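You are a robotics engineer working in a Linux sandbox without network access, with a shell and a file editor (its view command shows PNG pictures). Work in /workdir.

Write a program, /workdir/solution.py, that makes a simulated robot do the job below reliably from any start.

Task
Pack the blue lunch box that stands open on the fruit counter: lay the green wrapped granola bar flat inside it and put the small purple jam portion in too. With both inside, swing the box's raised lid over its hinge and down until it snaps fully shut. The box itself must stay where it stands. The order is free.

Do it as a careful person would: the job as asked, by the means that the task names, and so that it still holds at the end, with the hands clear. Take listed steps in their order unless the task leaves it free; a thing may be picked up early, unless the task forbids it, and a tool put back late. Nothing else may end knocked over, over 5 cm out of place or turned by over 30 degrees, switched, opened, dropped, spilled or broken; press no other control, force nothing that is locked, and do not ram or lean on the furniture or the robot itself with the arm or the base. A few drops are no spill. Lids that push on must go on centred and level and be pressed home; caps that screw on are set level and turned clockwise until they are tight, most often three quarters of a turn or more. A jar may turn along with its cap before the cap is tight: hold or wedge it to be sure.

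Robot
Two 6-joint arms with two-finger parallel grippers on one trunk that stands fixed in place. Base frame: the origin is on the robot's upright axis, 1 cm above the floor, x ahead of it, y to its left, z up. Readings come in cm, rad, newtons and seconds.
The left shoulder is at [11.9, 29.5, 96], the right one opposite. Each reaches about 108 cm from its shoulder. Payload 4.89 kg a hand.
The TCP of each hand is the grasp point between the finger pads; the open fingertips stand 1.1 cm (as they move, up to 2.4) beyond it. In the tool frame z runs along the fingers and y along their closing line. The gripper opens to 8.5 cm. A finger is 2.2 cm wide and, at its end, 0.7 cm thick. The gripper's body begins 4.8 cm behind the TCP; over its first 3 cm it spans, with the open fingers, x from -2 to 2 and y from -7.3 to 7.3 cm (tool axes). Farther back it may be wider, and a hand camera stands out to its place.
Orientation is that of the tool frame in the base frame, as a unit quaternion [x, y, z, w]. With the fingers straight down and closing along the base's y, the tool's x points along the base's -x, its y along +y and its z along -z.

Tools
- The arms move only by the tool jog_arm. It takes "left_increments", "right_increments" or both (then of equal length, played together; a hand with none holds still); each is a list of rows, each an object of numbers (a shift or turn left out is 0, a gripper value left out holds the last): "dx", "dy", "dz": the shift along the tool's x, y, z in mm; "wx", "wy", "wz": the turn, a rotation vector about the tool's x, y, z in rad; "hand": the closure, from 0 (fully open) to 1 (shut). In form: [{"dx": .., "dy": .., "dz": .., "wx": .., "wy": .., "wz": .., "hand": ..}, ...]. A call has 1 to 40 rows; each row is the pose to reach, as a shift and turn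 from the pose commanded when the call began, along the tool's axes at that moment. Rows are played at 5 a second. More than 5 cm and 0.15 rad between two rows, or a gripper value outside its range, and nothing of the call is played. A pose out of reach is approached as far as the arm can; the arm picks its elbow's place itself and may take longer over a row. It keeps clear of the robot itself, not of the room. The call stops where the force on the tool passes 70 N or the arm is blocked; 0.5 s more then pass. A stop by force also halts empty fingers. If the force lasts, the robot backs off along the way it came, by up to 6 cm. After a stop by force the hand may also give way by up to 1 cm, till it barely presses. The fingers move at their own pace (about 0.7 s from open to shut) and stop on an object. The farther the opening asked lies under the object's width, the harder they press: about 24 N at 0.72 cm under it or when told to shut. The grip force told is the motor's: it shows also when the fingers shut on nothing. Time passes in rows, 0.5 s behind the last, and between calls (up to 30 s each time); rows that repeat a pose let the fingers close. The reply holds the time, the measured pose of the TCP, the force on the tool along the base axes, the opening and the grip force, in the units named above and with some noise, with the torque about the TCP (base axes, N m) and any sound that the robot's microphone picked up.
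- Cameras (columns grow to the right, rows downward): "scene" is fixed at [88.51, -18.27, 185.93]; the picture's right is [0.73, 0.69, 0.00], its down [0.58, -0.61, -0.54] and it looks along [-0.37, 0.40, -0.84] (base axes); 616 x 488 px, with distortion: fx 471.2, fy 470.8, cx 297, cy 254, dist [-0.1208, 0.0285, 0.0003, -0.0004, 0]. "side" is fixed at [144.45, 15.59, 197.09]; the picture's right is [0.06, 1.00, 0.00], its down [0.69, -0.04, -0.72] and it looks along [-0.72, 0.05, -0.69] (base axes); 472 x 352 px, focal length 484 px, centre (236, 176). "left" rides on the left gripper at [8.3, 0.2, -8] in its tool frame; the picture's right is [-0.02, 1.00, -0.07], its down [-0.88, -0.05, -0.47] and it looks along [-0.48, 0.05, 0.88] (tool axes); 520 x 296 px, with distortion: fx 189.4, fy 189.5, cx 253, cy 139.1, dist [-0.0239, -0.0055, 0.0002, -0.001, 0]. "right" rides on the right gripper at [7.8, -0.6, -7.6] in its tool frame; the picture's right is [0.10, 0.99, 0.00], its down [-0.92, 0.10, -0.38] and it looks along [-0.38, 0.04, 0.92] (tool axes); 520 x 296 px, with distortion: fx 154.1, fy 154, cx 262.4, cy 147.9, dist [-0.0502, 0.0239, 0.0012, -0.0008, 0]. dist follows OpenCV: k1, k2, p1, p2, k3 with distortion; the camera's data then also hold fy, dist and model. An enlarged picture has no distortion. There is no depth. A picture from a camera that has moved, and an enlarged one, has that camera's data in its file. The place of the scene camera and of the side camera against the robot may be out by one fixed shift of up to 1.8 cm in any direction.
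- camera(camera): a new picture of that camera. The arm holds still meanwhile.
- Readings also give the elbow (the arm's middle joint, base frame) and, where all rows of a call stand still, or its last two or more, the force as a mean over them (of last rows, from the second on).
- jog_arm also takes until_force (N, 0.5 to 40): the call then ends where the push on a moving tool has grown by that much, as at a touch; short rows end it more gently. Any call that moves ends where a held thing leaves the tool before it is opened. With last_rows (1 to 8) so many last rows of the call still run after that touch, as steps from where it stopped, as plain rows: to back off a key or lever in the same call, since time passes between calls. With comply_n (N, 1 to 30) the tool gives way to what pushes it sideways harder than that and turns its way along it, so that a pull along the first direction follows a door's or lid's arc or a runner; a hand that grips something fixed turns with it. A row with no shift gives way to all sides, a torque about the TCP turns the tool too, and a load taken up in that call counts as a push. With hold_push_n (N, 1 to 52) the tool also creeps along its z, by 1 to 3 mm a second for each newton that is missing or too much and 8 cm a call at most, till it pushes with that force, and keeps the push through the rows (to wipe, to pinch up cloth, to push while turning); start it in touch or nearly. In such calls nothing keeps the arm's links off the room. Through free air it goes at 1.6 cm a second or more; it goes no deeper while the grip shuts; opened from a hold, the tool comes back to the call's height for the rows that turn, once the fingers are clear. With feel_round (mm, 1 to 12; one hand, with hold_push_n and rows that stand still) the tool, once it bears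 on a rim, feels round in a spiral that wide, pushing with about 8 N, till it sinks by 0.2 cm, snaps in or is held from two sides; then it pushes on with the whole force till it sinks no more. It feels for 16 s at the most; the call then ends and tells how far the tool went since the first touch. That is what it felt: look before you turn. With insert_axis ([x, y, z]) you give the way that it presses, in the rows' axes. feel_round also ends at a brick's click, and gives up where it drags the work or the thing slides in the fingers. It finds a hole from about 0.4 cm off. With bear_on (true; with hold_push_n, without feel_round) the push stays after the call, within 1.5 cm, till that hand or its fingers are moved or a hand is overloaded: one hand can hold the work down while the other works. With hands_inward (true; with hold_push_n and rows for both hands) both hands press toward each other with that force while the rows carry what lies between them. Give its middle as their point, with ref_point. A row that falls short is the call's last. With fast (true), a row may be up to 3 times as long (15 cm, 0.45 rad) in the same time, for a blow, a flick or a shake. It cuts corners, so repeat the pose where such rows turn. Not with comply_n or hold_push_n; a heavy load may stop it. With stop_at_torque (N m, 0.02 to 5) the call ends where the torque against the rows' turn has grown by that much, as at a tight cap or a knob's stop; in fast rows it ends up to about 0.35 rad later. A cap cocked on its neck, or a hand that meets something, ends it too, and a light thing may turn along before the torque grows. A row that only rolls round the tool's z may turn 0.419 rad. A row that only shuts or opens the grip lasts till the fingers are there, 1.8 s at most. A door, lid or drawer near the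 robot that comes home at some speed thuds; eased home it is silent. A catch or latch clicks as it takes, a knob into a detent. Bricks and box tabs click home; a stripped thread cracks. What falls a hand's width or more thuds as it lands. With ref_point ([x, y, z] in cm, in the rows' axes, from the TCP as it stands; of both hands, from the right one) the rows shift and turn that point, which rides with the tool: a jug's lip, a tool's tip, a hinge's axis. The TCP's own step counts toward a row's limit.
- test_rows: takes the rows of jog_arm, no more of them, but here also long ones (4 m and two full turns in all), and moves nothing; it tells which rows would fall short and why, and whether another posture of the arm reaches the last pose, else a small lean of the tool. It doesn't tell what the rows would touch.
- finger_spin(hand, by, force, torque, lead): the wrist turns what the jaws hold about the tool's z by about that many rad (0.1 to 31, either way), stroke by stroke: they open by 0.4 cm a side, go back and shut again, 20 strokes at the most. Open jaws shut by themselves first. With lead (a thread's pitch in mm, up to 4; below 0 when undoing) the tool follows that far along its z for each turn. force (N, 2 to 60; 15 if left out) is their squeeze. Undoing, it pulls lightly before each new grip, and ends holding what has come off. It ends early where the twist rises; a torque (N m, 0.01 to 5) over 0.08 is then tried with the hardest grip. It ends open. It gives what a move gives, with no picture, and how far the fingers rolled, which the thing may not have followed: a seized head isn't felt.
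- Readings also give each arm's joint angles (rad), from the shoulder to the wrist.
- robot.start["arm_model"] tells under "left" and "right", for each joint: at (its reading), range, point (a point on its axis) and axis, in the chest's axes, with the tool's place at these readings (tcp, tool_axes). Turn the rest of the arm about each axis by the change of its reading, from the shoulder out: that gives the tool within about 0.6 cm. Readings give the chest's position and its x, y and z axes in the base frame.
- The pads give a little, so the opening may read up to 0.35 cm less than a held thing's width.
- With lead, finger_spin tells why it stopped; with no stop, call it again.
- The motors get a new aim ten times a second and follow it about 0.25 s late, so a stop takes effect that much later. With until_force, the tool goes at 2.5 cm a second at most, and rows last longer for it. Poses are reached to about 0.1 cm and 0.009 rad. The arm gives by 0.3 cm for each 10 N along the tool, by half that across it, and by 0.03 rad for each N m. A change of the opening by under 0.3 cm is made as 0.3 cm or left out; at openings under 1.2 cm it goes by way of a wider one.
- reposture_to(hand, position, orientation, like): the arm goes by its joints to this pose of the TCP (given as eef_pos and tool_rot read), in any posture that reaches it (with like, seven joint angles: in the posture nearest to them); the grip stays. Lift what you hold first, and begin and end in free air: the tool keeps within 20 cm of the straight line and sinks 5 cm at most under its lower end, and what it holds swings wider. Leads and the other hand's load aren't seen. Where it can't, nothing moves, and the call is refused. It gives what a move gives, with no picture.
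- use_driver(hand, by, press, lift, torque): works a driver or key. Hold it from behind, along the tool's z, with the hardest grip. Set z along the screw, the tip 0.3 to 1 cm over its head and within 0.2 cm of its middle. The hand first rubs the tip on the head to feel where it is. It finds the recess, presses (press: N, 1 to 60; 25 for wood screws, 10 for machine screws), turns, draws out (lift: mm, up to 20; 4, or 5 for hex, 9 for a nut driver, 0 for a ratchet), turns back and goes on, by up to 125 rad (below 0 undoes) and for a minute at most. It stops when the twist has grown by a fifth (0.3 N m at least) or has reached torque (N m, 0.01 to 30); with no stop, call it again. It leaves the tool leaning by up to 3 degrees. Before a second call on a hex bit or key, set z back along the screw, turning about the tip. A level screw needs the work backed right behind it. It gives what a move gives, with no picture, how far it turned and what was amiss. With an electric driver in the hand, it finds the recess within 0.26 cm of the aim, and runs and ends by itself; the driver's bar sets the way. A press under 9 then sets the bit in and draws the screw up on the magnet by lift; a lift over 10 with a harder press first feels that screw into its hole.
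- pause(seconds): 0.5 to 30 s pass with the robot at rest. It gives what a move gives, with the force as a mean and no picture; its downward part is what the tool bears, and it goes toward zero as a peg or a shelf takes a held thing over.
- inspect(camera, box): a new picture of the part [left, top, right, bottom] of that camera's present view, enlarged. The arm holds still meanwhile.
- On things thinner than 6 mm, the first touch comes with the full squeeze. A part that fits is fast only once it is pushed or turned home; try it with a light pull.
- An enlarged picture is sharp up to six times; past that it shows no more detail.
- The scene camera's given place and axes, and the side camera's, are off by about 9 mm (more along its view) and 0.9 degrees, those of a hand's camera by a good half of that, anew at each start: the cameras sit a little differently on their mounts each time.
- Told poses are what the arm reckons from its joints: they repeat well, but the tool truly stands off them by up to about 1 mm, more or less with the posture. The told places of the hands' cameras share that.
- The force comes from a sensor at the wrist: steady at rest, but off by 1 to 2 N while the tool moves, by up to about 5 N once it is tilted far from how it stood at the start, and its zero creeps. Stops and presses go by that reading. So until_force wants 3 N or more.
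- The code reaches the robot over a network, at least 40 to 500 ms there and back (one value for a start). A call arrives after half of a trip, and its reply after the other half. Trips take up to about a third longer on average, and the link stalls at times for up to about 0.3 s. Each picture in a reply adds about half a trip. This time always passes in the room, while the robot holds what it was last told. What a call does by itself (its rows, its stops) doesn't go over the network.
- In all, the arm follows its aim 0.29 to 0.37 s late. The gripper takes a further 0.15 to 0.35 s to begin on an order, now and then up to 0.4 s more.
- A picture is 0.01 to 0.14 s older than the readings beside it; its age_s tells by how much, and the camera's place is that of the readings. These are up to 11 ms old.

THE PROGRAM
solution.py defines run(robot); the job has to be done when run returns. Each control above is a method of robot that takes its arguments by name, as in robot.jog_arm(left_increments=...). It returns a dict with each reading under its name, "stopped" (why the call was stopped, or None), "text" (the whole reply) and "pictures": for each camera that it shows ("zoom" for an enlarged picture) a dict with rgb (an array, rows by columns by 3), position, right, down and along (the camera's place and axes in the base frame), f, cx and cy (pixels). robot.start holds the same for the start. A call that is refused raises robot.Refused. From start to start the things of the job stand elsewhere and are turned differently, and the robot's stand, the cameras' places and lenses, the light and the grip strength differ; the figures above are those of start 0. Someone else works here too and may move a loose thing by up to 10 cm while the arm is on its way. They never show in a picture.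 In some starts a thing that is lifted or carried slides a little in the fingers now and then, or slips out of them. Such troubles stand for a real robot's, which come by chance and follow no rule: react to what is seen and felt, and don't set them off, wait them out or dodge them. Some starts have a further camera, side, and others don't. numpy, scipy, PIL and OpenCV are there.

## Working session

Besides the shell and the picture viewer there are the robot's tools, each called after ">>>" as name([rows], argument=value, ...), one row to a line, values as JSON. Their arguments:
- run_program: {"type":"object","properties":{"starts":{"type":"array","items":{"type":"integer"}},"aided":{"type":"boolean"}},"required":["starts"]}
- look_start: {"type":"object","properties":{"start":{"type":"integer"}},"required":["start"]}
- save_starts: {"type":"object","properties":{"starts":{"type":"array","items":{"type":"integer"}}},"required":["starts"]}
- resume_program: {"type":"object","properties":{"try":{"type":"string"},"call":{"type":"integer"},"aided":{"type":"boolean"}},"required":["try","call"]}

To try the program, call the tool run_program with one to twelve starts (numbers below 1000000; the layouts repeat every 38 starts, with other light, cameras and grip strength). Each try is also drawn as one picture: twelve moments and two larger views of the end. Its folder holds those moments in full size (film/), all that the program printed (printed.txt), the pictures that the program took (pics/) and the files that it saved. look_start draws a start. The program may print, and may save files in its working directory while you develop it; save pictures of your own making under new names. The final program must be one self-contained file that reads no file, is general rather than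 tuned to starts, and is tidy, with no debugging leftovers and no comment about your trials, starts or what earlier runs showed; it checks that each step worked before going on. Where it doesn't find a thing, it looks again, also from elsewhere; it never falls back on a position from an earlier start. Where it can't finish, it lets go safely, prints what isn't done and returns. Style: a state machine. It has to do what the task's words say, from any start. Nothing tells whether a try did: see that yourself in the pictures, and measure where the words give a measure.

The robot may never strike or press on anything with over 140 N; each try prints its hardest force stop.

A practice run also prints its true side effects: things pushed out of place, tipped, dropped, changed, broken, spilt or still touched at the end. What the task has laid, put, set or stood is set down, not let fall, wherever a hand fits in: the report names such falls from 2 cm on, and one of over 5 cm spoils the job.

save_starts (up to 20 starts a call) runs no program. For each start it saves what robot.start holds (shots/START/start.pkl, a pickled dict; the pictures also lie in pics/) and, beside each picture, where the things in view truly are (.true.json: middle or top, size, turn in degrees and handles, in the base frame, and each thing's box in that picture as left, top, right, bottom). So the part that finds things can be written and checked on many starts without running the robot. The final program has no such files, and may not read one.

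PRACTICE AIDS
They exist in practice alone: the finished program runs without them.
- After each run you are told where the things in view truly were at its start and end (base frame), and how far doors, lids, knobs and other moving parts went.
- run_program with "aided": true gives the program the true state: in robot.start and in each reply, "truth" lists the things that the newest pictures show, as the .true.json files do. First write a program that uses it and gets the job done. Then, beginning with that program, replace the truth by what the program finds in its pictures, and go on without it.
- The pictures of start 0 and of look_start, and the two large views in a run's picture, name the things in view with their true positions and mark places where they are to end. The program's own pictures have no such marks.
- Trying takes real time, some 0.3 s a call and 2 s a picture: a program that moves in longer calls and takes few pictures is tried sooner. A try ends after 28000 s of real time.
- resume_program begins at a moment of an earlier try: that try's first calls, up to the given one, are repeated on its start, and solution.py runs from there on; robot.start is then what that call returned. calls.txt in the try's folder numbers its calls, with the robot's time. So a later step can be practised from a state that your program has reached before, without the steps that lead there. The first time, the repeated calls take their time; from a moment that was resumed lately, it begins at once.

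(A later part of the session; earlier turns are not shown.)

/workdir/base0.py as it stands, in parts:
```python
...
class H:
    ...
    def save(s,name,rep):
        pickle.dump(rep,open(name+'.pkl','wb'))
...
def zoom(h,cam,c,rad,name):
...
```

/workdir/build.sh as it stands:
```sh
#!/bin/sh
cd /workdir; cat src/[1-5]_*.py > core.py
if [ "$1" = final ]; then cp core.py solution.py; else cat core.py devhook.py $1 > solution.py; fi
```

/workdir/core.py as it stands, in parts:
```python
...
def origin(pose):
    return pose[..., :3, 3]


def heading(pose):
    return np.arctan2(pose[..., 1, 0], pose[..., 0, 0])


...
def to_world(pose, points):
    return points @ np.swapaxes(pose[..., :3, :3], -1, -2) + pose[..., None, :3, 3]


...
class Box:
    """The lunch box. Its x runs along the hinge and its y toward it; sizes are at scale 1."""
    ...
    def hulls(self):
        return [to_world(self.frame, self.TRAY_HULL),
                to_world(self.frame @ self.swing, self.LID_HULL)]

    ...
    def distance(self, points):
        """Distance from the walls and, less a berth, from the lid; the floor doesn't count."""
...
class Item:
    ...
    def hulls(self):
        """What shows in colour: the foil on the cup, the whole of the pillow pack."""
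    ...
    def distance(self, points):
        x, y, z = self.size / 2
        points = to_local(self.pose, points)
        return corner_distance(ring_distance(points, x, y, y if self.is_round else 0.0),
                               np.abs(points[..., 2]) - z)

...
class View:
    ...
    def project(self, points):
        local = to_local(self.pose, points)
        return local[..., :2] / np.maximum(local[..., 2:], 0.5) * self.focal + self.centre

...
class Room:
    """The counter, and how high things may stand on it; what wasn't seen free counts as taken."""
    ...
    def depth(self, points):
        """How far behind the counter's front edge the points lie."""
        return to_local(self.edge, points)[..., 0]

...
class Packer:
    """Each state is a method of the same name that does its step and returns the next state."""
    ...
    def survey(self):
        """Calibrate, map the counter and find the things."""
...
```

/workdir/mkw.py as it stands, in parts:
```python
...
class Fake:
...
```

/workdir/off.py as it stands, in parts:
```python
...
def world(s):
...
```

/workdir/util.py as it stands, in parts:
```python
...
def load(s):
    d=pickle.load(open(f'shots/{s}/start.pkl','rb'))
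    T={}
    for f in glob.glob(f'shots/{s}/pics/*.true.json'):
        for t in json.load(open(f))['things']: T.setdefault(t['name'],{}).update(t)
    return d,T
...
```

```bash
cd /workdir; cp -r src src_v3; ./build.sh final; python3 -m pyflakes solution.py 2>&1 | head; awk 'length>100{print FILENAME": "FNR}' solution.py; python3 - <<'E'
import ast,re
s=open('solution.py').read();t=ast.parse(s)
names=[n.name for n in ast.walk(t) if isinstance(n,(ast.FunctionDef,ast.ClassDef))]
for n in names:
    if len(re.findall(r'\b'+n+r'\b',s,flags=re.I))<2: print('unused',n)
for n in set(re.findall(r'\b[A-Z][A-Z_]{2,}\b',s)):
    if len(re.findall(r'\b'+n+r'\b',s))<2: print('unused const',n)
E
grep -n -i -E "open\(|pickle|truth|trial|start [0-9]" solution.py; time python3 off3.py
```

```text
python3.13: No module named pyflakes
unused const INTER_LINEAR
unused const RETR_EXTERNAL
unused const CHAIN_APPROX_NONE
unused const TM_CCOEFF_NORMED
unused const MORPH_CLOSE
unused const BORDER_REPLICATE
0: gl, jl | 1: gl, jl | 2: gr, jl | 3: gr off0 top6 r0.7 c1.6/1.0, jl | 4: gr, jl off0 top13 r0.1 c0.0/0.9 | 5: gl, jl | 8: gl, jl | 9: gr, jl | 10: gr, gl, jl | 11: gr, jl | 12: gr off0 top7 r1.5 c4.0/1.2, jl | 13: gl, jl | 14: gr, jl | 15: gr off0 top25 r0.4 c0.0/1.6, jr, jl off0 top24 r0.0 c0.0/0.7 | 16: gr, jr, jl | 17: gl, jl | 18: gr, gl, jl | 19: gl, jl | 20: gl, jl | 21: gr, jl | 22: gr, jl | 23: gr, gl off0 top21 r0.1 c0.0/0.9, jl off0 top23 r0.0 c0.0/0.8 | 25: gl off0 top25 r0.1 c0.0/0.8, jl off0 top19 r0.2 c0.0/0.8 | 26: gr, jl | 27: gr off0 top24 r0.1 c0.0/0.8, jl off0 top21 r0.1 c0.3/0.7 | 28: gr, jr | 29: gr, gl off0 top25 r0.0 c0.0/0.6, jr off0 top5 r2.2 c0.0/0.3, jl off0 top25 r0.2 c0.0/0.9 | 30: gl off0 top6 r0.1 c4.9/1.6, jr, jl | 31: gr, jl off9 top23 r0.1 c0.1/0.8 | 32: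 gl, jl | 33: gl off0 top18 r0.2 c0.2/1.4, jl off0 top22 r0.2 c0.0/1.4 | 34: gl, jl | 36: gr off0 top24 r0.1 c0.0/1.3, jr off0 top22 r3.1 c5.8/0.7 | 37: gl off1 top6 r0.0 c0.1/0.5, jl
9.82235564706374
real	0m59.889s
user	1m46.314s
sys	0m0.804s
```

>>> run_program(starts=[231,240,246,258,264,253,255,257,259,261,263,232])

```text
start 231: the program ran to its end; ended at 292 s after 114 calls; force stops 0; side effects: none; picture: runs/020_start231/film.png
truly, at the start (base frame, cm): granola bar middle [86.6, -42.3, 93.6], turned -81.0 degrees; lunch box top [75.2, 13.1, 93.2], turned -64.0 degrees; jam portion middle [64.9, -26.9, 93.7], turned -99.0 degrees; lunch box lid middle [85.7, 18.2, 104.3], turned to 105.0 degrees (shut 0.0, open 105.0)
truly, at the end (base frame, cm): granola bar middle [76.3, 10.6, 94.0], turned 103.0 degrees; lunch box top [75.2, 13.1, 93.2], turned -64.0 degrees; jam portion middle [72.2, 18.9, 94.2], turned 108.0 degrees; lunch box lid middle [74.9, 12.9, 99.8], turned to -0.0 degrees (shut 0.0, open 105.0)
truly, parts that move: lunch box lid turns from 0 (shut) to 105 (open) degrees: 105 at the start, -0 to 105 on the way, -0 at the end; fork lever slides from 0 (shut) to 18 (open) mm: -0 at the start, -0 to -0 on the way, -0 at the end; spoon lever slides from 0 (shut) to 18 (open) mm: -0 at the start, -0 to -0 on the way, -0 at the end; cutlery drawer slides from 0 (shut) to 360 (open) mm: 0 at the start, 0 to 0 on the way, 0 at the end; bowl drawer slides from 0 (shut) to 360 (open) mm: 0 at the start, 0 to 0 on the way, 0 at the end; fruit drawer slides from 0 (shut) to 360 (open) mm: 0 at the start, 0 to 0 on the way, 0 at the end
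The jam portion slipped from the fingers.
Done: the bar and the jam are in the box, and its lid is snapped shut.

start 240: the program ran to its end; ended at 273 s after 110 calls; force stops 0; side effects: none; picture: runs/020_start240/film.png
truly, at the start (base frame, cm): granola bar middle [85.2, -42.3, 94.2], turned -110.0 degrees; lunch box top [78.3, 20.3, 93.9], turned 82.0 degrees; jam portion middle [66.9, -32.2, 94.3], turned 75.0 degrees; lunch box lid middle [66.8, 21.9, 104.9], turned to 105.0 degrees (shut 0.0, open 105.0)
truly, at the end (base frame, cm): granola bar middle [79.2, 18.1, 94.6], turned 65.0 degrees; lunch box top [78.2, 20.3, 93.9], turned 82.0 degrees; jam portion middle [76.4, 24.9, 94.7], turned -80.0 degrees; lunch box lid middle [78.5, 20.2, 100.4], turned to -0.0 degrees (shut 0.0, open 105.0)
truly, parts that move: lunch box lid turns from 0 (shut) to 105 (open) degrees: 105 at the start, -0 to 105 on the way, -0 at the end; fork lever slides from 0 (shut) to 18 (open) mm: -0 at the start, -0 to -0 on the way, -0 at the end; spoon lever slides from 0 (shut) to 18 (open) mm: -0 at the start, -0 to -0 on the way, -0 at the end; cutlery drawer slides from 0 (shut) to 360 (open) mm: 0 at the start, 0 to 0 on the way, 0 at the end; bowl drawer slides from 0 (shut) to 360 (open) mm: 0 at the start, 0 to 0 on the way, 0 at the end; fruit drawer slides from 0 (shut) to 360 (open) mm: 0 at the start, 0 to 0 on the way, 0 at the end
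The granola bar slipped from the fingers.
Done: the bar and the jam are in the box, and its lid is snapped shut.

start 246: the program ran to its end; ended at 255 s after 115 calls; force stops 0; side effects: none; picture: runs/020_start246/film.png
truly, at the start (base frame, cm): granola bar middle [83.7, -41.3, 95.2], turned -141.0 degrees; lunch box top [71.3, 32.2, 94.8], turned 76.0 degrees; jam portion middle [67.1, 13.3, 95.3], turned -122.0 degrees; lunch box lid middle [60.5, 35.0, 105.3], turned to 105.0 degrees (shut 0.0, open 105.0)
truly, at the end (base frame, cm): granola bar middle [71.4, 30.5, 95.6], turned -122.0 degrees; lunch box top [71.2, 32.3, 94.8], turned 76.0 degrees; jam portion middle [69.7, 36.9, 95.7], turned -35.0 degrees; lunch box lid middle [71.5, 32.2, 101.0], turned to -0.0 degrees (shut 0.0, open 105.0)
truly, parts that move: lunch box lid turns from 0 (shut) to 105 (open) degrees: 105 at the start, -0 to 105 on the way, -0 at the end; spoon lever slides from 0 (shut) to 18 (open) mm: -0 at the start, -0 to -0 on the way, -0 at the end; fork lever slides from 0 (shut) to 18 (open) mm: -0 at the start, -0 to -0 on the way, -0 at the end; cutlery drawer slides from 0 (shut) to 360 (open) mm: 0 at the start, 0 to 0 on the way, 0 at the end; bowl drawer slides from 0 (shut) to 360 (open) mm: 0 at the start, 0 to 0 on the way, 0 at the end; fruit drawer slides from 0 (shut) to 360 (open) mm: 0 at the start, 0 to 0 on the way, 0 at the end
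Done: the bar and the jam are in the box, and its lid is snapped shut.

start 258: the program ran to its end; ended at 262 s after 115 calls; force stops 0; side effects: none; picture: runs/020_start258/film.png
truly, at the start (base frame, cm): granola bar middle [97.4, 5.2, 94.7], turned -51.0 degrees; lunch box top [77.2, 17.0, 94.3], turned 66.0 degrees; jam portion middle [88.9, -20.2, 94.7], turned -97.0 degrees; lunch box lid middle [67.3, 21.4, 104.5], turned to 105.0 degrees (shut 0.0, open 105.0)
truly, at the end (base frame, cm): granola bar middle [76.2, 15.1, 95.0], turned -132.0 degrees; lunch box top [77.2, 17.0, 94.3], turned 66.0 degrees; jam portion middle [76.1, 21.8, 95.1], turned 88.0 degrees; lunch box lid middle [77.4, 16.9, 100.3], turned to -0.0 degrees (shut 0.0, open 105.0)
truly, parts that move: lunch box lid turns from 0 (shut) to 105 (open) degrees: 105 at the start, -0 to 105 on the way, -0 at the end; bowl drawer slides from 0 (shut) to 360 (open) mm: 0 at the start, 0 to 0 on the way, 0 at the end; fruit drawer slides from 0 (shut) to 360 (open) mm: 0 at the start, 0 to 0 on the way, 0 at the end
Done: the bar and the jam are in the box, and its lid is snapped shut.

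start 264: the program ran to its end; ended at 239 s after 85 calls; force stops 0; side effects: none; picture: runs/020_start264/film.png
truly, at the start (base frame, cm): granola bar middle [63.5, -44.3, 93.7], turned -166.0 degrees; lunch box top [66.8, -1.3, 93.2], turned -174.0 degrees; jam portion middle [87.0, -15.3, 93.8], turned -73.0 degrees; lunch box lid middle [68.0, -12.3, 103.7], turned to 105.0 degrees (shut 0.0, open 105.0); lunch box middle [66.8, -1.3, 95.0], turned -174.0 degrees
truly, at the end (base frame, cm): granola bar middle [64.9, -0.5, 94.1], turned -156.0 degrees; lunch box top [66.9, -1.3, 93.2], turned -174.0 degrees; jam portion middle [70.6, -3.5, 94.2], turned -157.0 degrees; lunch box lid middle [66.8, -1.0, 99.5], turned to -0.0 degrees (shut 0.0, open 105.0)
truly, parts that move: lunch box lid turns from 0 (shut) to 105 (open) degrees: 105 at the start, -0 to 105 on the way, -0 at the end; cutlery drawer slides from 0 (shut) to 360 (open) mm: 0 at the start, 0 to 0 on the way, 0 at the end; fork lever slides from 0 (shut) to 18 (open) mm: -0 at the start, -0 to -0 on the way, -0 at the end; spoon lever slides from 0 (shut) to 18 (open) mm: -0 at the start, -0 to -0 on the way, -0 at the end; bowl drawer slides from 0 (shut) to 360 (open) mm: 0 at the start, 0 to 0 on the way, 0 at the end
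Done: the bar and the jam are in the box, and its lid is snapped shut.

start 253: the program ran to its end; ended at 247 s after 104 calls; force stops 0; side effects: none; picture: runs/020_start253/film.png
truly, at the start (base frame, cm): granola bar middle [73.0, -3.7, 94.5], turned 175.0 degrees; lunch box top [71.5, 50.5, 94.0], turned 169.0 degrees; jam portion middle [69.1, 8.8, 94.5], turned -148.0 degrees; lunch box lid middle [69.2, 39.0, 105.0], turned to 105.0 degrees (shut 0.0, open 105.0)
truly, at the end (base frame, cm): granola bar middle [69.0, 51.3, 94.9], turned -172.0 degrees; lunch box top [71.5, 50.4, 94.0], turned 169.0 degrees; jam portion middle [74.3, 46.9, 94.9], turned -140.0 degrees; lunch box lid middle [71.5, 50.7, 100.6], turned to -0.0 degrees (shut 0.0, open 105.0)
truly, parts that move: lunch box lid turns from 0 (shut) to 105 (open) degrees: 105 at the start, -0 to 105 on the way, -0 at the end; spoon lever slides from 0 (shut) to 18 (open) mm: -0 at the start, -0 to -0 on the way, -0 at the end; cutlery drawer slides from 0 (shut) to 360 (open) mm: 0 at the start, 0 to 0 on the way, 0 at the end; fruit drawer slides from 0 (shut) to 360 (open) mm: 0 at the start, 0 to 0 on the way, 0 at the end; bowl drawer slides from 0 (shut) to 360 (open) mm: 0 at the start, 0 to 0 on the way, 0 at the end
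The jam portion slipped from the fingers.
Done: the bar and the jam are in the box, and its lid is snapped shut.

start 255: the program ran to its end; ended at 238 s after 95 calls; force stops 0; side effects: none; picture: runs/020_start255/film.png
truly, at the start (base frame, cm): granola bar middle [64.9, -23.6, 94.8], turned 157.0 degrees; lunch box top [73.4, 9.4, 94.5], turned 168.0 degrees; jam portion middle [73.3, -18.7, 94.9], turned -16.0 degrees; lunch box lid middle [71.0, -1.4, 104.9], turned to 105.0 degrees (shut 0.0, open 105.0)
truly, at the end (base frame, cm): granola bar middle [71.4, 10.4, 95.2], turned -174.0 degrees; lunch box top [73.4, 9.4, 94.5], turned 168.0 degrees; jam portion middle [76.1, 5.8, 95.3], turned -41.0 degrees; lunch box lid middle [73.4, 9.7, 100.7], turned to -0.0 degrees (shut 0.0, open 105.0)
truly, parts that move: lunch box lid turns from 0 (shut) to 105 (open) degrees: 105 at the start, -0 to 105 on the way, -0 at the end; cutlery drawer slides from 0 (shut) to 360 (open) mm: 0 at the start, 0 to 0 on the way, 0 at the end; spoon lever slides from 0 (shut) to 18 (open) mm: -0 at the start, -0 to -0 on the way, -0 at the end; bowl drawer slides from 0 (shut) to 360 (open) mm: 0 at the start, 0 to 0 on the way, 0 at the end; fork lever slides from 0 (shut) to 18 (open) mm: -0 at the start, -0 to -0 on the way, -0 at the end; fruit drawer slides from 0 (shut) to 360 (open) mm: 0 at the start, 0 to 0 on the way, 0 at the end
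Done: the bar and the jam are in the box, and its lid is snapped shut.

start 257: the program ran to its end; ended at 316 s after 139 calls; force stops 0; side effects: none; picture: runs/020_start257/film.png
truly, at the start (base frame, cm): granola bar middle [76.6, -14.3, 94.9], turned 162.0 degrees; lunch box top [80.7, 11.1, 94.4], turned 125.0 degrees; jam portion middle [76.5, -5.5, 94.9], turned 25.0 degrees; lunch box lid middle [71.1, 4.3, 105.6], turned to 105.0 degrees (shut 0.0, open 105.0)
truly, at the end (base frame, cm): granola bar middle [81.6, 10.8, 95.3], turned 107.0 degrees; jam portion middle [75.7, 13.1, 95.4], turned 179.0 degrees; lunch box lid middle [81.0, 11.3, 101.1], turned to -0.0 degrees (shut 0.0, open 105.0)
truly, parts that move: lunch box lid turns from 0 (shut) to 105 (open) degrees: 105 at the start, -0 to 105 on the way, -0 at the end; bowl drawer slides from 0 (shut) to 360 (open) mm: 0 at the start, 0 to 0 on the way, 0 at the end; cutlery drawer slides from 0 (shut) to 360 (open) mm: 0 at the start, 0 to 0 on the way, 0 at the end; fruit drawer slides from 0 (shut) to 360 (open) mm: 0 at the start, 0 to 0 on the way, 0 at the end
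Done: the bar and the jam are in the box, and its lid is snapped shut.

start 259: the program ran to its end; ended at 267 s after 101 calls; force stops 0; side effects: none; picture: runs/020_start259/film.png
truly, at the start (base frame, cm): granola bar middle [76.6, -10.4, 94.7], turned 160.0 degrees; lunch box top [71.1, 9.0, 94.2], turned 122.0 degrees; jam portion middle [65.0, -9.4, 94.7], turned -142.0 degrees; lunch box lid middle [61.5, 3.0, 104.9], turned to 105.0 degrees (shut 0.0, open 105.0)
truly, at the end (base frame, cm): granola bar middle [72.9, 7.5, 95.1], turned 104.0 degrees; jam portion middle [66.4, 10.3, 95.1], turned -19.0 degrees; lunch box lid middle [71.3, 9.1, 100.6], turned to -0.0 degrees (shut 0.0, open 105.0)
truly, parts that move: lunch box lid turns from 0 (shut) to 105 (open) degrees: 105 at the start, -0 to 105 on the way, -0 at the end; bowl drawer slides from 0 (shut) to 360 (open) mm: 0 at the start, 0 to 0 on the way, 0 at the end; cutlery drawer slides from 0 (shut) to 360 (open) mm: 0 at the start, 0 to 0 on the way, 0 at the end; fruit drawer slides from 0 (shut) to 360 (open) mm: 0 at the start, 0 to 0 on the way, 0 at the end
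Done: the bar and the jam are in the box, and its lid is snapped shut.

start 261: the program ran to its end; ended at 249 s after 105 calls; force stops 0; side effects: none; picture: runs/020_start261/film.png
truly, at the start (base frame, cm): granola bar middle [64.0, -28.2, 95.2], turned -34.0 degrees; lunch box top [82.6, 15.0, 94.8], turned 103.0 degrees; jam portion middle [67.9, -13.7, 95.2], turned -135.0 degrees; lunch box lid middle [72.4, 12.6, 104.7], turned to 105.0 degrees (shut 0.0, open 105.0)
truly, at the end (base frame, cm): granola bar middle [83.2, 16.9, 95.6], turned -58.0 degrees; lunch box top [82.6, 15.0, 94.8], turned 103.0 degrees; jam portion middle [81.1, 10.8, 95.6], turned 4.0 degrees; lunch box lid middle [82.9, 15.0, 100.7], turned to -0.0 degrees (shut 0.0, open 105.0)
truly, parts that move: lunch box lid turns from 0 (shut) to 105 (open) degrees: 105 at the start, -0 to 105 on the way, -0 at the end; bowl drawer slides from 0 (shut) to 360 (open) mm: 0 at the start, 0 to 0 on the way, 0 at the end; cutlery drawer slides from 0 (shut) to 360 (open) mm: 0 at the start, 0 to 0 on the way, 0 at the end; fruit drawer slides from 0 (shut) to 360 (open) mm: 0 at the start, 0 to 0 on the way, 0 at the end
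The jam portion slipped from the fingers.
Done: the bar and the jam are in the box, and its lid is snapped shut.

start 263: the program ran to its end; ended at 326 s after 138 calls; force stops 0; side effects: left jam on the floor; picture: runs/020_start263/film.png
truly, at the start (base frame, cm): granola bar middle [70.6, -35.3, 94.1], turned -178.0 degrees; lunch box top [73.6, 20.6, 93.7], turned 173.0 degrees; jam portion middle [80.3, 1.3, 94.2], turned 79.0 degrees; lunch box lid middle [72.2, 9.1, 104.7], turned to 105.0 degrees (shut 0.0, open 105.0)
truly, at the end (base frame, cm): granola bar middle [72.6, 21.4, 94.5], turned -169.0 degrees; lunch box top [73.6, 20.6, 93.7], turned 173.0 degrees; jam portion middle [-87.0, 70.5, 1.5], turned -44.0 degrees; lunch box lid middle [72.2, 9.1, 104.7], turned to 105.0 degrees (shut 0.0, open 105.0)
truly, parts that move: lunch box lid turns from 0 (shut) to 105 (open) degrees: 105 at the start, 105 to 105 on the way, 105 at the end; cutlery drawer slides from 0 (shut) to 360 (open) mm: 0 at the start, 0 to 0 on the way, 0 at the end; spoon lever slides from 0 (shut) to 18 (open) mm: -0 at the start, -0 to -0 on the way, -0 at the end; bowl drawer slides from 0 (shut) to 360 (open) mm: 0 at the start, 0 to 0 on the way, 0 at the end; fruit drawer slides from 0 (shut) to 360 (open) mm: 0 at the start, 0 to 0 on the way, 0 at the end; fork lever slides from 0 (shut) to 18 (open) mm: -0 at the start, -0 to -0 on the way, -0 at the end
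The jam portion slipped from the fingers.
Stopping: the jam portion is nowhere to be seen on the counter.
Not done: the jam portion isn't in the box; the lid isn't shut.

start 232: the program ran to its end; ended at 250 s after 91 calls; force stops 0; side effects: none; picture: runs/020_start232/film.png
truly, at the start (base frame, cm): granola bar middle [83.8, -2.1, 94.4], turned -88.0 degrees; lunch box top [80.1, 17.4, 94.0], turned 95.0 degrees; jam portion middle [64.4, -22.2, 94.5], turned 84.0 degrees; lunch box lid middle [68.1, 16.3, 105.4], turned to 105.0 degrees (shut 0.0, open 105.0)
truly, at the end (base frame, cm): granola bar middle [80.8, 15.1, 94.9], turned -97.0 degrees; lunch box top [80.1, 17.4, 94.0], turned 95.0 degrees; jam portion middle [76.3, 20.9, 94.9], turned -31.0 degrees; lunch box lid middle [80.4, 17.4, 100.8], turned to -0.0 degrees (shut 0.0, open 105.0)
truly, parts that move: lunch box lid turns from 0 (shut) to 105 (open) degrees: 105 at the start, -0 to 105 on the way, -0 at the end; spoon lever slides from 0 (shut) to 18 (open) mm: -0 at the start, -0 to -0 on the way, -0 at the end; fork lever slides from 0 (shut) to 18 (open) mm: -0 at the start, -0 to -0 on the way, -0 at the end; cutlery drawer slides from 0 (shut) to 360 (open) mm: 0 at the start, 0 to 0 on the way, 0 at the end; bowl drawer slides from 0 (shut) to 360 (open) mm: 0 at the start, 0 to 0 on the way, 0 at the end
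Done: the bar and the jam are in the box, and its lid is snapped shut.
```

View /workdir/runs/020_start263/film.png

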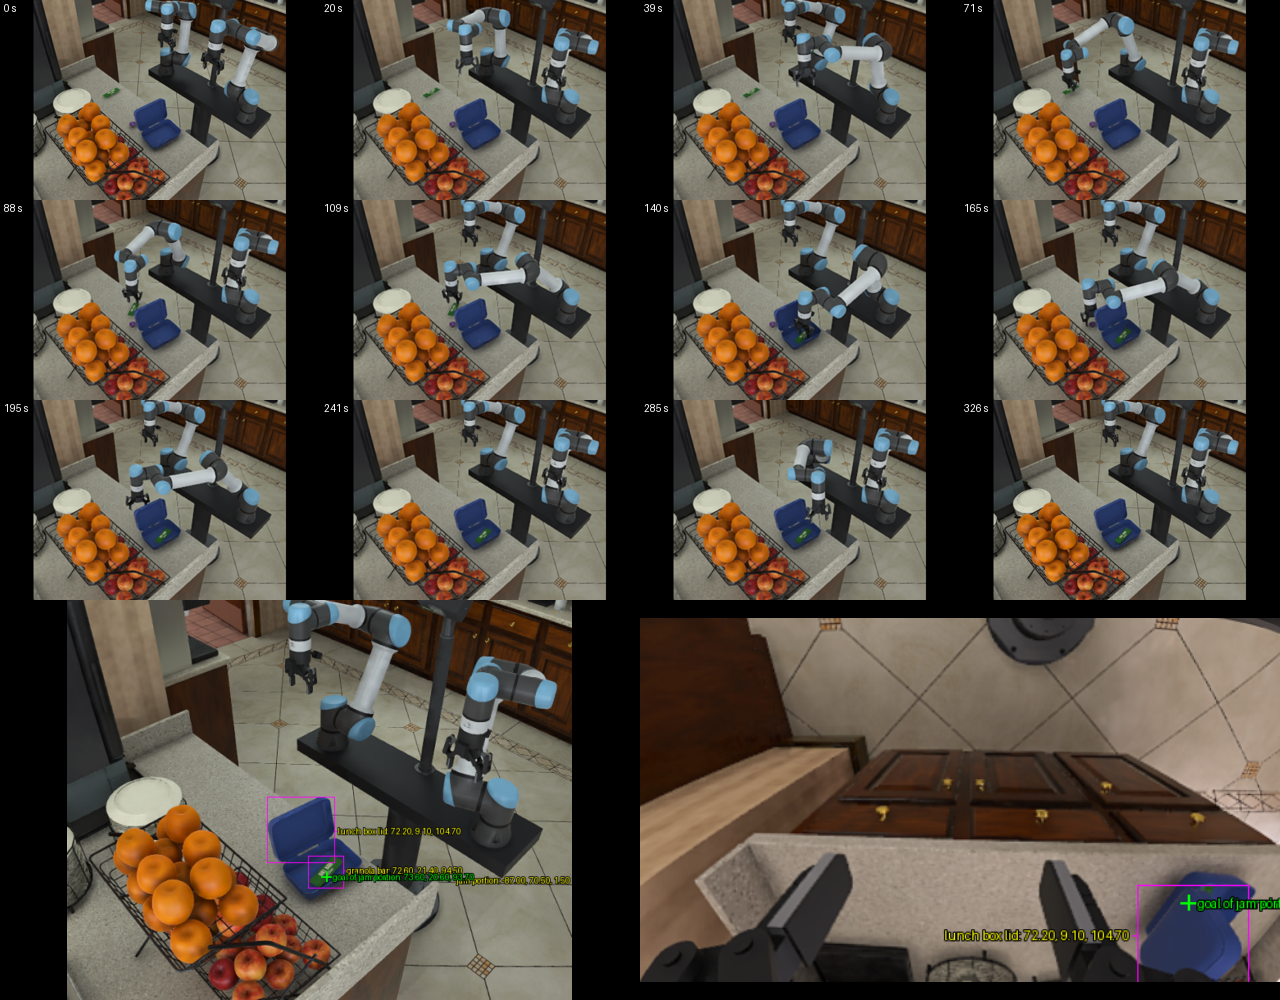

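```bash
cd /workdir; ls runs/020_start263 runs/020_start263/pics | head -70; cut -c1-220 runs/020_start263/calls.txt | sed -n 48,80p
```

```text
runs/020_start263:
calls.txt
film
film.png
pics
printed.txt
solution.py

runs/020_start263/pics:
000_left.json
000_left.png
000_right.json
000_right.png
000_scene.json
000_scene.png
000_side.json
000_side.png
005_zoom.json
005_zoom.png
008_zoom.json
008_zoom.png
011_zoom.json
011_zoom.png
013_zoom.json
013_zoom.png
016_zoom.json
016_zoom.png
021_zoom.json
021_zoom.png
023_zoom.json
023_zoom.png
026_zoom.json
026_zoom.png
028_zoom.json
028_zoom.png
031_zoom.json
031_zoom.png
036_zoom.json
036_zoom.png
042_zoom.json
042_zoom.png
047_zoom.json
047_zoom.png
057_zoom.json
057_zoom.png
060_zoom.json
060_zoom.png
066_zoom.json
066_zoom.png
072_zoom.json
072_zoom.png
076_zoom.json
076_zoom.png
085_zoom.json
085_zoom.png
088_zoom.json
088_zoom.png
091_zoom.json
091_zoom.png
097_zoom.json
097_zoom.png
103_zoom.json
103_zoom.png
107_zoom.json
107_zoom.png
110_zoom.json
110_zoom.png
113_zoom.json
113_zoom.png
114_zoom.json
48 101.8 s jog_arm
49 102.7 s jog_arm
50 108.9 s jog_arm
51 108.9 s inspect
52 112.4 s jog_arm
53 115.7 s jog_arm
54 117.3 s jog_arm
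55 119.4 s jog_arm
56 119.5 s inspect
57 122.0 s jog_arm
58 127.2 s jog_arm
59 127.3 s inspect
60 132.4 s jog_arm
61 135.8 s jog_arm
62 138.2 s jog_arm
63 140.2 s jog_arm
64 142.6 s jog_arm
65 144.5 s jog_arm
66 144.6 s inspect
67 147.9 s jog_arm
68 148.0 s inspect
69 156.9 s jog_arm
70 157.0 s inspect
71 160.4 s jog_arm
72 163.9 s jog_arm
73 165.5 s jog_arm
74 167.6 s jog_arm
75 167.7 s inspect
76 170.0 s jog_arm
77 174.8 s jog_arm
78 176.5 s jog_arm
79 181.1 s jog_arm
80 181.2 s inspect
```

```bash
cd /workdir; python3 - <<'E'
import glob,json,numpy as np
from PIL import Image
fs=sorted(glob.glob('runs/020_start263/pics/*zoom.png'))
calls=[l.split() for l in open('runs/020_start263/calls.txt') if 'inspect' in l]
sel=[(f,c) for f,c in zip(fs,calls) if 68<=int(c[0])<=90][:6]
W=Image.new('RGB',(1500,570))
for i,(f,c) in enumerate(sel):
    j=json.load(open(f[:-3]+'json'));print(f,c,j.get('position'),j.get('along'))
    W.paste(Image.open(f).resize((500,285)),(500*(i%3),285*(i//3)))
W.save('v/a.png')
E
```

```text
runs/020_start263/pics/088_zoom.png ['68', '148.0', 's', 'inspect'] [75.25, 15.42, 114.04] [0.2361, 0.328, -0.9147]
runs/020_start263/pics/091_zoom.png ['70', '157.0', 's', 'inspect'] [75.85, -7.73, 107.27] [0.3251, 0.4829, -0.8131]
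runs/020_start263/pics/097_zoom.png ['75', '167.7', 's', 'inspect'] [75.75, -7.76, 101.7] [0.3285, 0.4844, -0.8108]
runs/020_start263/pics/103_zoom.png ['80', '181.2', 's', 'inspect'] [69.86, 0.81, 114.97] [-0.1231, -0.121, -0.985]
runs/020_start263/pics/107_zoom.png ['83', '185.8', 's', 'inspect'] [78.75, -4.43, 112.07] [-0.4007, 0.044, -0.9151]
runs/020_start263/pics/110_zoom.png ['85', '194.8', 's', 'inspect'] [69.88, -7.99, 112.15] [0.2417, 0.3261, -0.9139]
```

View /workdir/v/a.png

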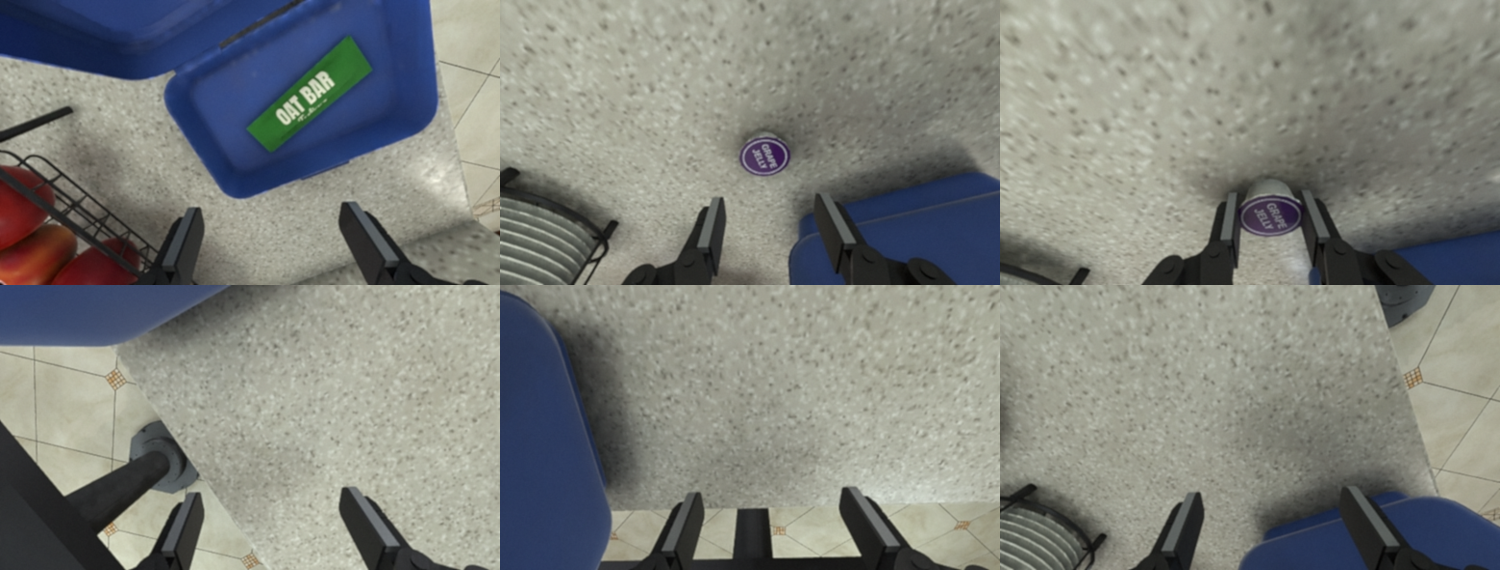

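```bash
cd /workdir; cp solution.py final_v1.py; cat > solution.py <<'E'
def run(robot):
    print(robot.start["text"][:700])
E
python3 - <<'E'
import pickle
from core import *
W=pickle.load(open('worlds38.pkl','rb'))
for s in sorted(W):
    w=W[s];b=w.box;H=b.hulls()
    ends=[H[1][Box.LID_HULL[:,0]*k>9] for k in (1,-1)]
    print(s,'yaw %.0f'%np.degrees(heading(b.pose)),origin(b.pose)[:2].round(),'edge x %.1f yaw %.0f'%(origin(w.room.edge)[0],np.degrees(heading(w.room.edge))),'tray depth %.1f lid depth %.1f'%(w.room.depth(H[0]).min(),w.room.depth(H[1]).min()),'far gap %.1f'%w.room.distance(H[1]).min())
E
```

```text
0 yaw 17 [65. 45.] edge x 57.4 yaw 5 tray depth 0.8 lid depth -0.4 far gap -1.3
1 yaw 150 [69. 42.] edge x 59.1 yaw 2 tray depth -1.2 lid depth -4.8 far gap 24.1
2 yaw 105 [70. 28.] edge x 63.4 yaw 5 tray depth 0.8 lid depth -5.4 far gap 16.7
3 yaw -64 [75. 13.] edge x 58.7 yaw 1 tray depth 6.4 lid depth 19.5 far gap -1.5
4 yaw 95 [80. 17.] edge x 59.5 yaw 4 tray depth 14.0 lid depth 7.6 far gap 5.8
5 yaw -64 [75. 25.] edge x 57.8 yaw 5 tray depth 9.8 lid depth 22.7 far gap -1.1
8 yaw 38 [76. 13.] edge x 57.0 yaw -5 tray depth 7.3 lid depth 3.0 far gap 5.5
9 yaw 44 [80. 20.] edge x 61.0 yaw -0 tray depth 8.0 lid depth 3.3 far gap 4.5
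10 yaw 68 [70. 40.] edge x 57.2 yaw 3 tray depth 4.5 lid depth -1.4 far gap -1.0
11 yaw 68 [82. 23.] edge x 62.5 yaw 0 tray depth 10.1 lid depth 4.4 far gap 12.2
12 yaw 82 [78. 20.] edge x 61.2 yaw -1 tray depth 8.5 lid depth 2.2 far gap 16.5
13 yaw 10 [79. 40.] edge x 60.7 yaw -3 tray depth 5.0 lid depth 3.6 far gap -0.5
14 yaw -12 [80. 16.] edge x 61.5 yaw 0 tray depth 8.4 lid depth 10.8 far gap 0.8
15 yaw 176 [73. 22.] edge x 55.9 yaw 5 tray depth 8.1 lid depth 7.1 far gap 3.4
16 yaw 44 [76. 27.] edge x 60.3 yaw -0 tray depth 3.6 lid depth -1.5 far gap 2.5
17 yaw -81 [72. 36.] edge x 56.5 yaw 1 tray depth 8.5 lid depth 22.7 far gap -1.2
18 yaw 76 [71. 32.] edge x 61.0 yaw 1 tray depth 2.0 lid depth -3.9 far gap 12.7
19 yaw 84 [81. 19.] edge x 60.0 yaw 4 tray depth 14.0 lid depth 7.9 far gap 16.0
20 yaw -1 [74. 15.] edge x 60.6 yaw -2 tray depth 2.1 lid depth 1.9 far gap 3.4
21 yaw 61 [76. 13.] edge x 60.4 yaw -5 tray depth 5.4 lid depth -0.3 far gap 16.3
22 yaw 67 [71. 15.] edge x 59.4 yaw -2 tray depth 2.3 lid depth -3.3 far gap 30.5
23 yaw 173 [77. 28.] edge x 59.7 yaw 4 tray depth 8.4 lid depth 7.4 far gap 0.6
25 yaw 169 [71. 50.] edge x 58.2 yaw 7 tray depth 7.4 lid depth 5.4 far gap 7.6
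26 yaw 46 [70. 19.] edge x 57.6 yaw -5 tray depth 0.3 lid depth -4.7 far gap 5.3
27 yaw 168 [73. 10.] edge x 60.3 yaw -7 tray depth 1.1 lid depth 0.6 far gap 1.6
28 yaw -19 [67. 13.] edge x 55.5 yaw -3 tray depth -1.1 lid depth 2.6 far gap 18.0
29 yaw 125 [81. 11.] edge x 58.9 yaw -7 tray depth 8.5 lid depth 3.4 far gap 12.2
30 yaw 66 [77. 17.] edge x 65.1 yaw -6 tray depth 1.4 lid depth -4.3 far gap 16.0
31 yaw 122 [71.  9.] edge x 58.2 yaw 0 tray depth 2.3 lid depth -3.1 far gap 24.0
32 yaw 63 [67. 40.] edge x 60.8 yaw 6 tray depth 0.4 lid depth -5.0 far gap -0.8
33 yaw 103 [83. 15.] edge x 57.8 yaw -2 tray depth 15.8 lid depth 10.3 far gap 15.5
34 yaw 13 [78. 24.] edge x 59.0 yaw -6 tray depth 6.5 lid depth 4.6 far gap 0.6
36 yaw -174 [67. -1.] edge x 56.5 yaw -6 tray depth -0.6 lid depth 1.9 far gap -1.2
37 yaw -141 [68. 51.] edge x 56.7 yaw 3 tray depth 1.6 lid depth 9.9 far gap -0.4
```

>>> resume_program(try="020_start263", call=77)

```text
start 263: the program ran to its end; ended at 175 s after 0 calls; force stops 0; side effects: left jam on the floor; picture: runs/021_start263/film.png
truly, at the start (base frame, cm): granola bar middle [70.6, -35.3, 94.1], turned -178.0 degrees; lunch box top [73.6, 20.6, 93.7], turned 173.0 degrees; jam portion middle [80.3, 1.3, 94.2], turned 79.0 degrees; lunch box lid middle [72.2, 9.1, 104.7], turned to 105.0 degrees (shut 0.0, open 105.0)
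truly, at the end (base frame, cm): granola bar middle [72.6, 21.4, 94.5], turned -169.0 degrees; lunch box top [73.6, 20.6, 93.7], turned 173.0 degrees; jam portion middle [5.0, 33.4, 10.1], turned -75.0 degrees; lunch box lid middle [72.2, 9.1, 104.7], turned to 105.0 degrees (shut 0.0, open 105.0); lunch box middle [73.6, 20.6, 95.5], turned 173.0 degrees; apple middle [99.4, 12.7, 102.4], turned -119.0 degrees; apple middle [99.4, 23.9, 102.3], turned 83.0 degrees; apple middle [103.4, 18.4, 102.5], turned 91.0 degrees; paper bowl middle [109.8, -4.2, 111.1], turned 121.0 degrees; paper bowl middle [109.8, -4.2, 108.5], turned 61.0 degrees; paper bowl middle [109.8, -4.2, 107.6], turned 91.0 degrees; paper bowl middle [109.8, -4.2, 106.7], turned -89.0 degrees; paper bowl middle [109.8, -4.2, 105.9], turned -89.0 degrees; paper bowl middle [109.8, -4.2, 105.0], turned 151.0 degrees; paper bowl middle [109.8, -4.2, 104.2], turned -119.0 degrees; apple middle [108.2, 13.3, 102.3], turned 24.0 degrees
truly, parts that move: lunch box lid turns from 0 (shut) to 105 (open) degrees: 105 at the start, 105 to 105 on the way, 105 at the end; cutlery drawer slides from 0 (shut) to 360 (open) mm: 0 at the start, 0 to 0 on the way, 0 at the end; spoon lever slides from 0 (shut) to 18 (open) mm: -0 at the start, -0 to -0 on the way, -0 at the end; bowl drawer slides from 0 (shut) to 360 (open) mm: 0 at the start, 0 to 0 on the way, 0 at the end; fruit drawer slides from 0 (shut) to 360 (open) mm: 0 at the start, 0 to 0 on the way, 0 at the end
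clock: 174.8
left_eef_pos: [70.23, 2.56, 117.24]
left_tool_rot: [0.031, 0.999, 0.014, 0.023]
left_contact_force: [-0.4, -0.3, -0.8]
left_ft_torque: [0.04, -0.08, 0.01]
left_grip_width: 3.69
left_grasp_force: 0.1
left_joint angles: [0.386, 0.661, 0.0, 0.613, 1.307, 1.614, 0.325]
left_elbow: [29.89, 31.5, 129.59]
right_eef_pos: [36.14, -30.01, 124.08]
right_tool_rot: [0.0, 1.0, -0.001, -0.003]
right_contact_force: [0.2, 0.1, 0.2]
right_ft_torque: [-0.03, 0.01, -0.02]
right_grip_width: 8.52
right_grasp_force: 0.1
right_joint angles: [-0.045, -0.415, 0.0, 1.635, 1.215, 1.573, -0.045]
right_elbow: [-11.08, -40.51, 134.89]
left joints allow a turn about the tool's z of: [3.316, -2.618]
chest posit
```

```bash
cd /workdir; cp final_v1.py solution.py; cat mkw.py; ls runs/*/log.pkl | wc -l; nproc
```

```text
import pickle,glob,os,re
os.environ['OMP_NUM_THREADS']='1'
from core import *
from off import R
from multiprocessing import Pool
class Fake:
    Refused=KeyError
    def __init__(s,l): s.l=l; s.i=0; s.start=l[0][2]
    def nxt(s,n):
        s.i+=1; assert s.l[s.i][0]==n; return s.l[s.i][2]
    def jog_arm(s,**k): return s.nxt('jog_arm')
    def inspect(s,**k): return s.nxt('inspect')
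def mk(d):
    p=Packer(Fake(pickle.load(open(d+'/log.pkl','rb')))); p.survey(); p.link.robot=None
    p.link.readings={k:v for k,v in p.link.readings.items() if k!='pictures'}
    return p.world
if __name__=='__main__':
    D={}
    for d in sorted(glob.glob('runs/01[1-9]*'))+['runs/010_start0']:
        if os.path.exists(d+'/log.pkl'): D[int(d.split('start')[1])%38]=d
    W={}
    for k in sorted(D):
        try: W[k]=mk(D[k])
        except AssertionError: print('skip',k)
    pickle.dump(W,open('worlds38.pkl','wb')); print(sorted(W))
53
2
```

```bash
cd /workdir; cat > edge.py <<'E'
import pickle,glob,sys
import core
from core import *
from mkw import Fake
from PIL import Image
keep={}
R0=Room.__init__
def ini(s,v,l): keep['v']=v; R0(s,v,l)
Room.__init__=ini
ds=[d for d in sorted(glob.glob('runs/01[78]*/log.pkl'))][::3][:6]
W=Image.new('RGB',(1500,570))
for i,d in enumerate(ds):
    p=Packer(Fake(pickle.load(open(d,'rb')))); p.survey(); r=p.world.room
    v=keep['v'][8]; im=v.rgb.astype(np.uint8).copy()
    for dep,c in ((0,(255,0,0)),(-2,(0,255,0))):
        pts=to_world(r.edge,np.array([[dep,y,0] for y in np.arange(-60,80,3.)]))
        for q in v.project(pts): cv2.circle(im,tuple(int(round(x)) for x in q),1,c,-1)
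    print(d,origin(v.pose).round(),im.shape,origin(r.edge).round(1))
    W.paste(Image.fromarray(im).resize((500,285)),(500*(i%3),285*(i//3)))
W.save('v/a.png')
E
python3 edge.py
```

```text
runs/017_start116/log.pkl [ 56.  20. 127.] (295, 520, 3) [63.4  0.  94.4]
runs/017_start125/log.pkl [ 56.  21. 128.] (295, 520, 3) [62.5  0.  94. ]
runs/017_start130/log.pkl [ 55.  20. 129.] (295, 520, 3) [60.1  0.  93.7]
runs/017_start135/log.pkl [ 55.  20. 128.] (295, 520, 3) [60.4  0.  93.2]
runs/018_start130/log.pkl [ 55.  20. 129.] (295, 520, 3) [60.3  0.  93.9]
runs/018_start141/log.pkl [ 56.  20. 127.] (295, 520, 3) [60.3  0.  94. ]
```

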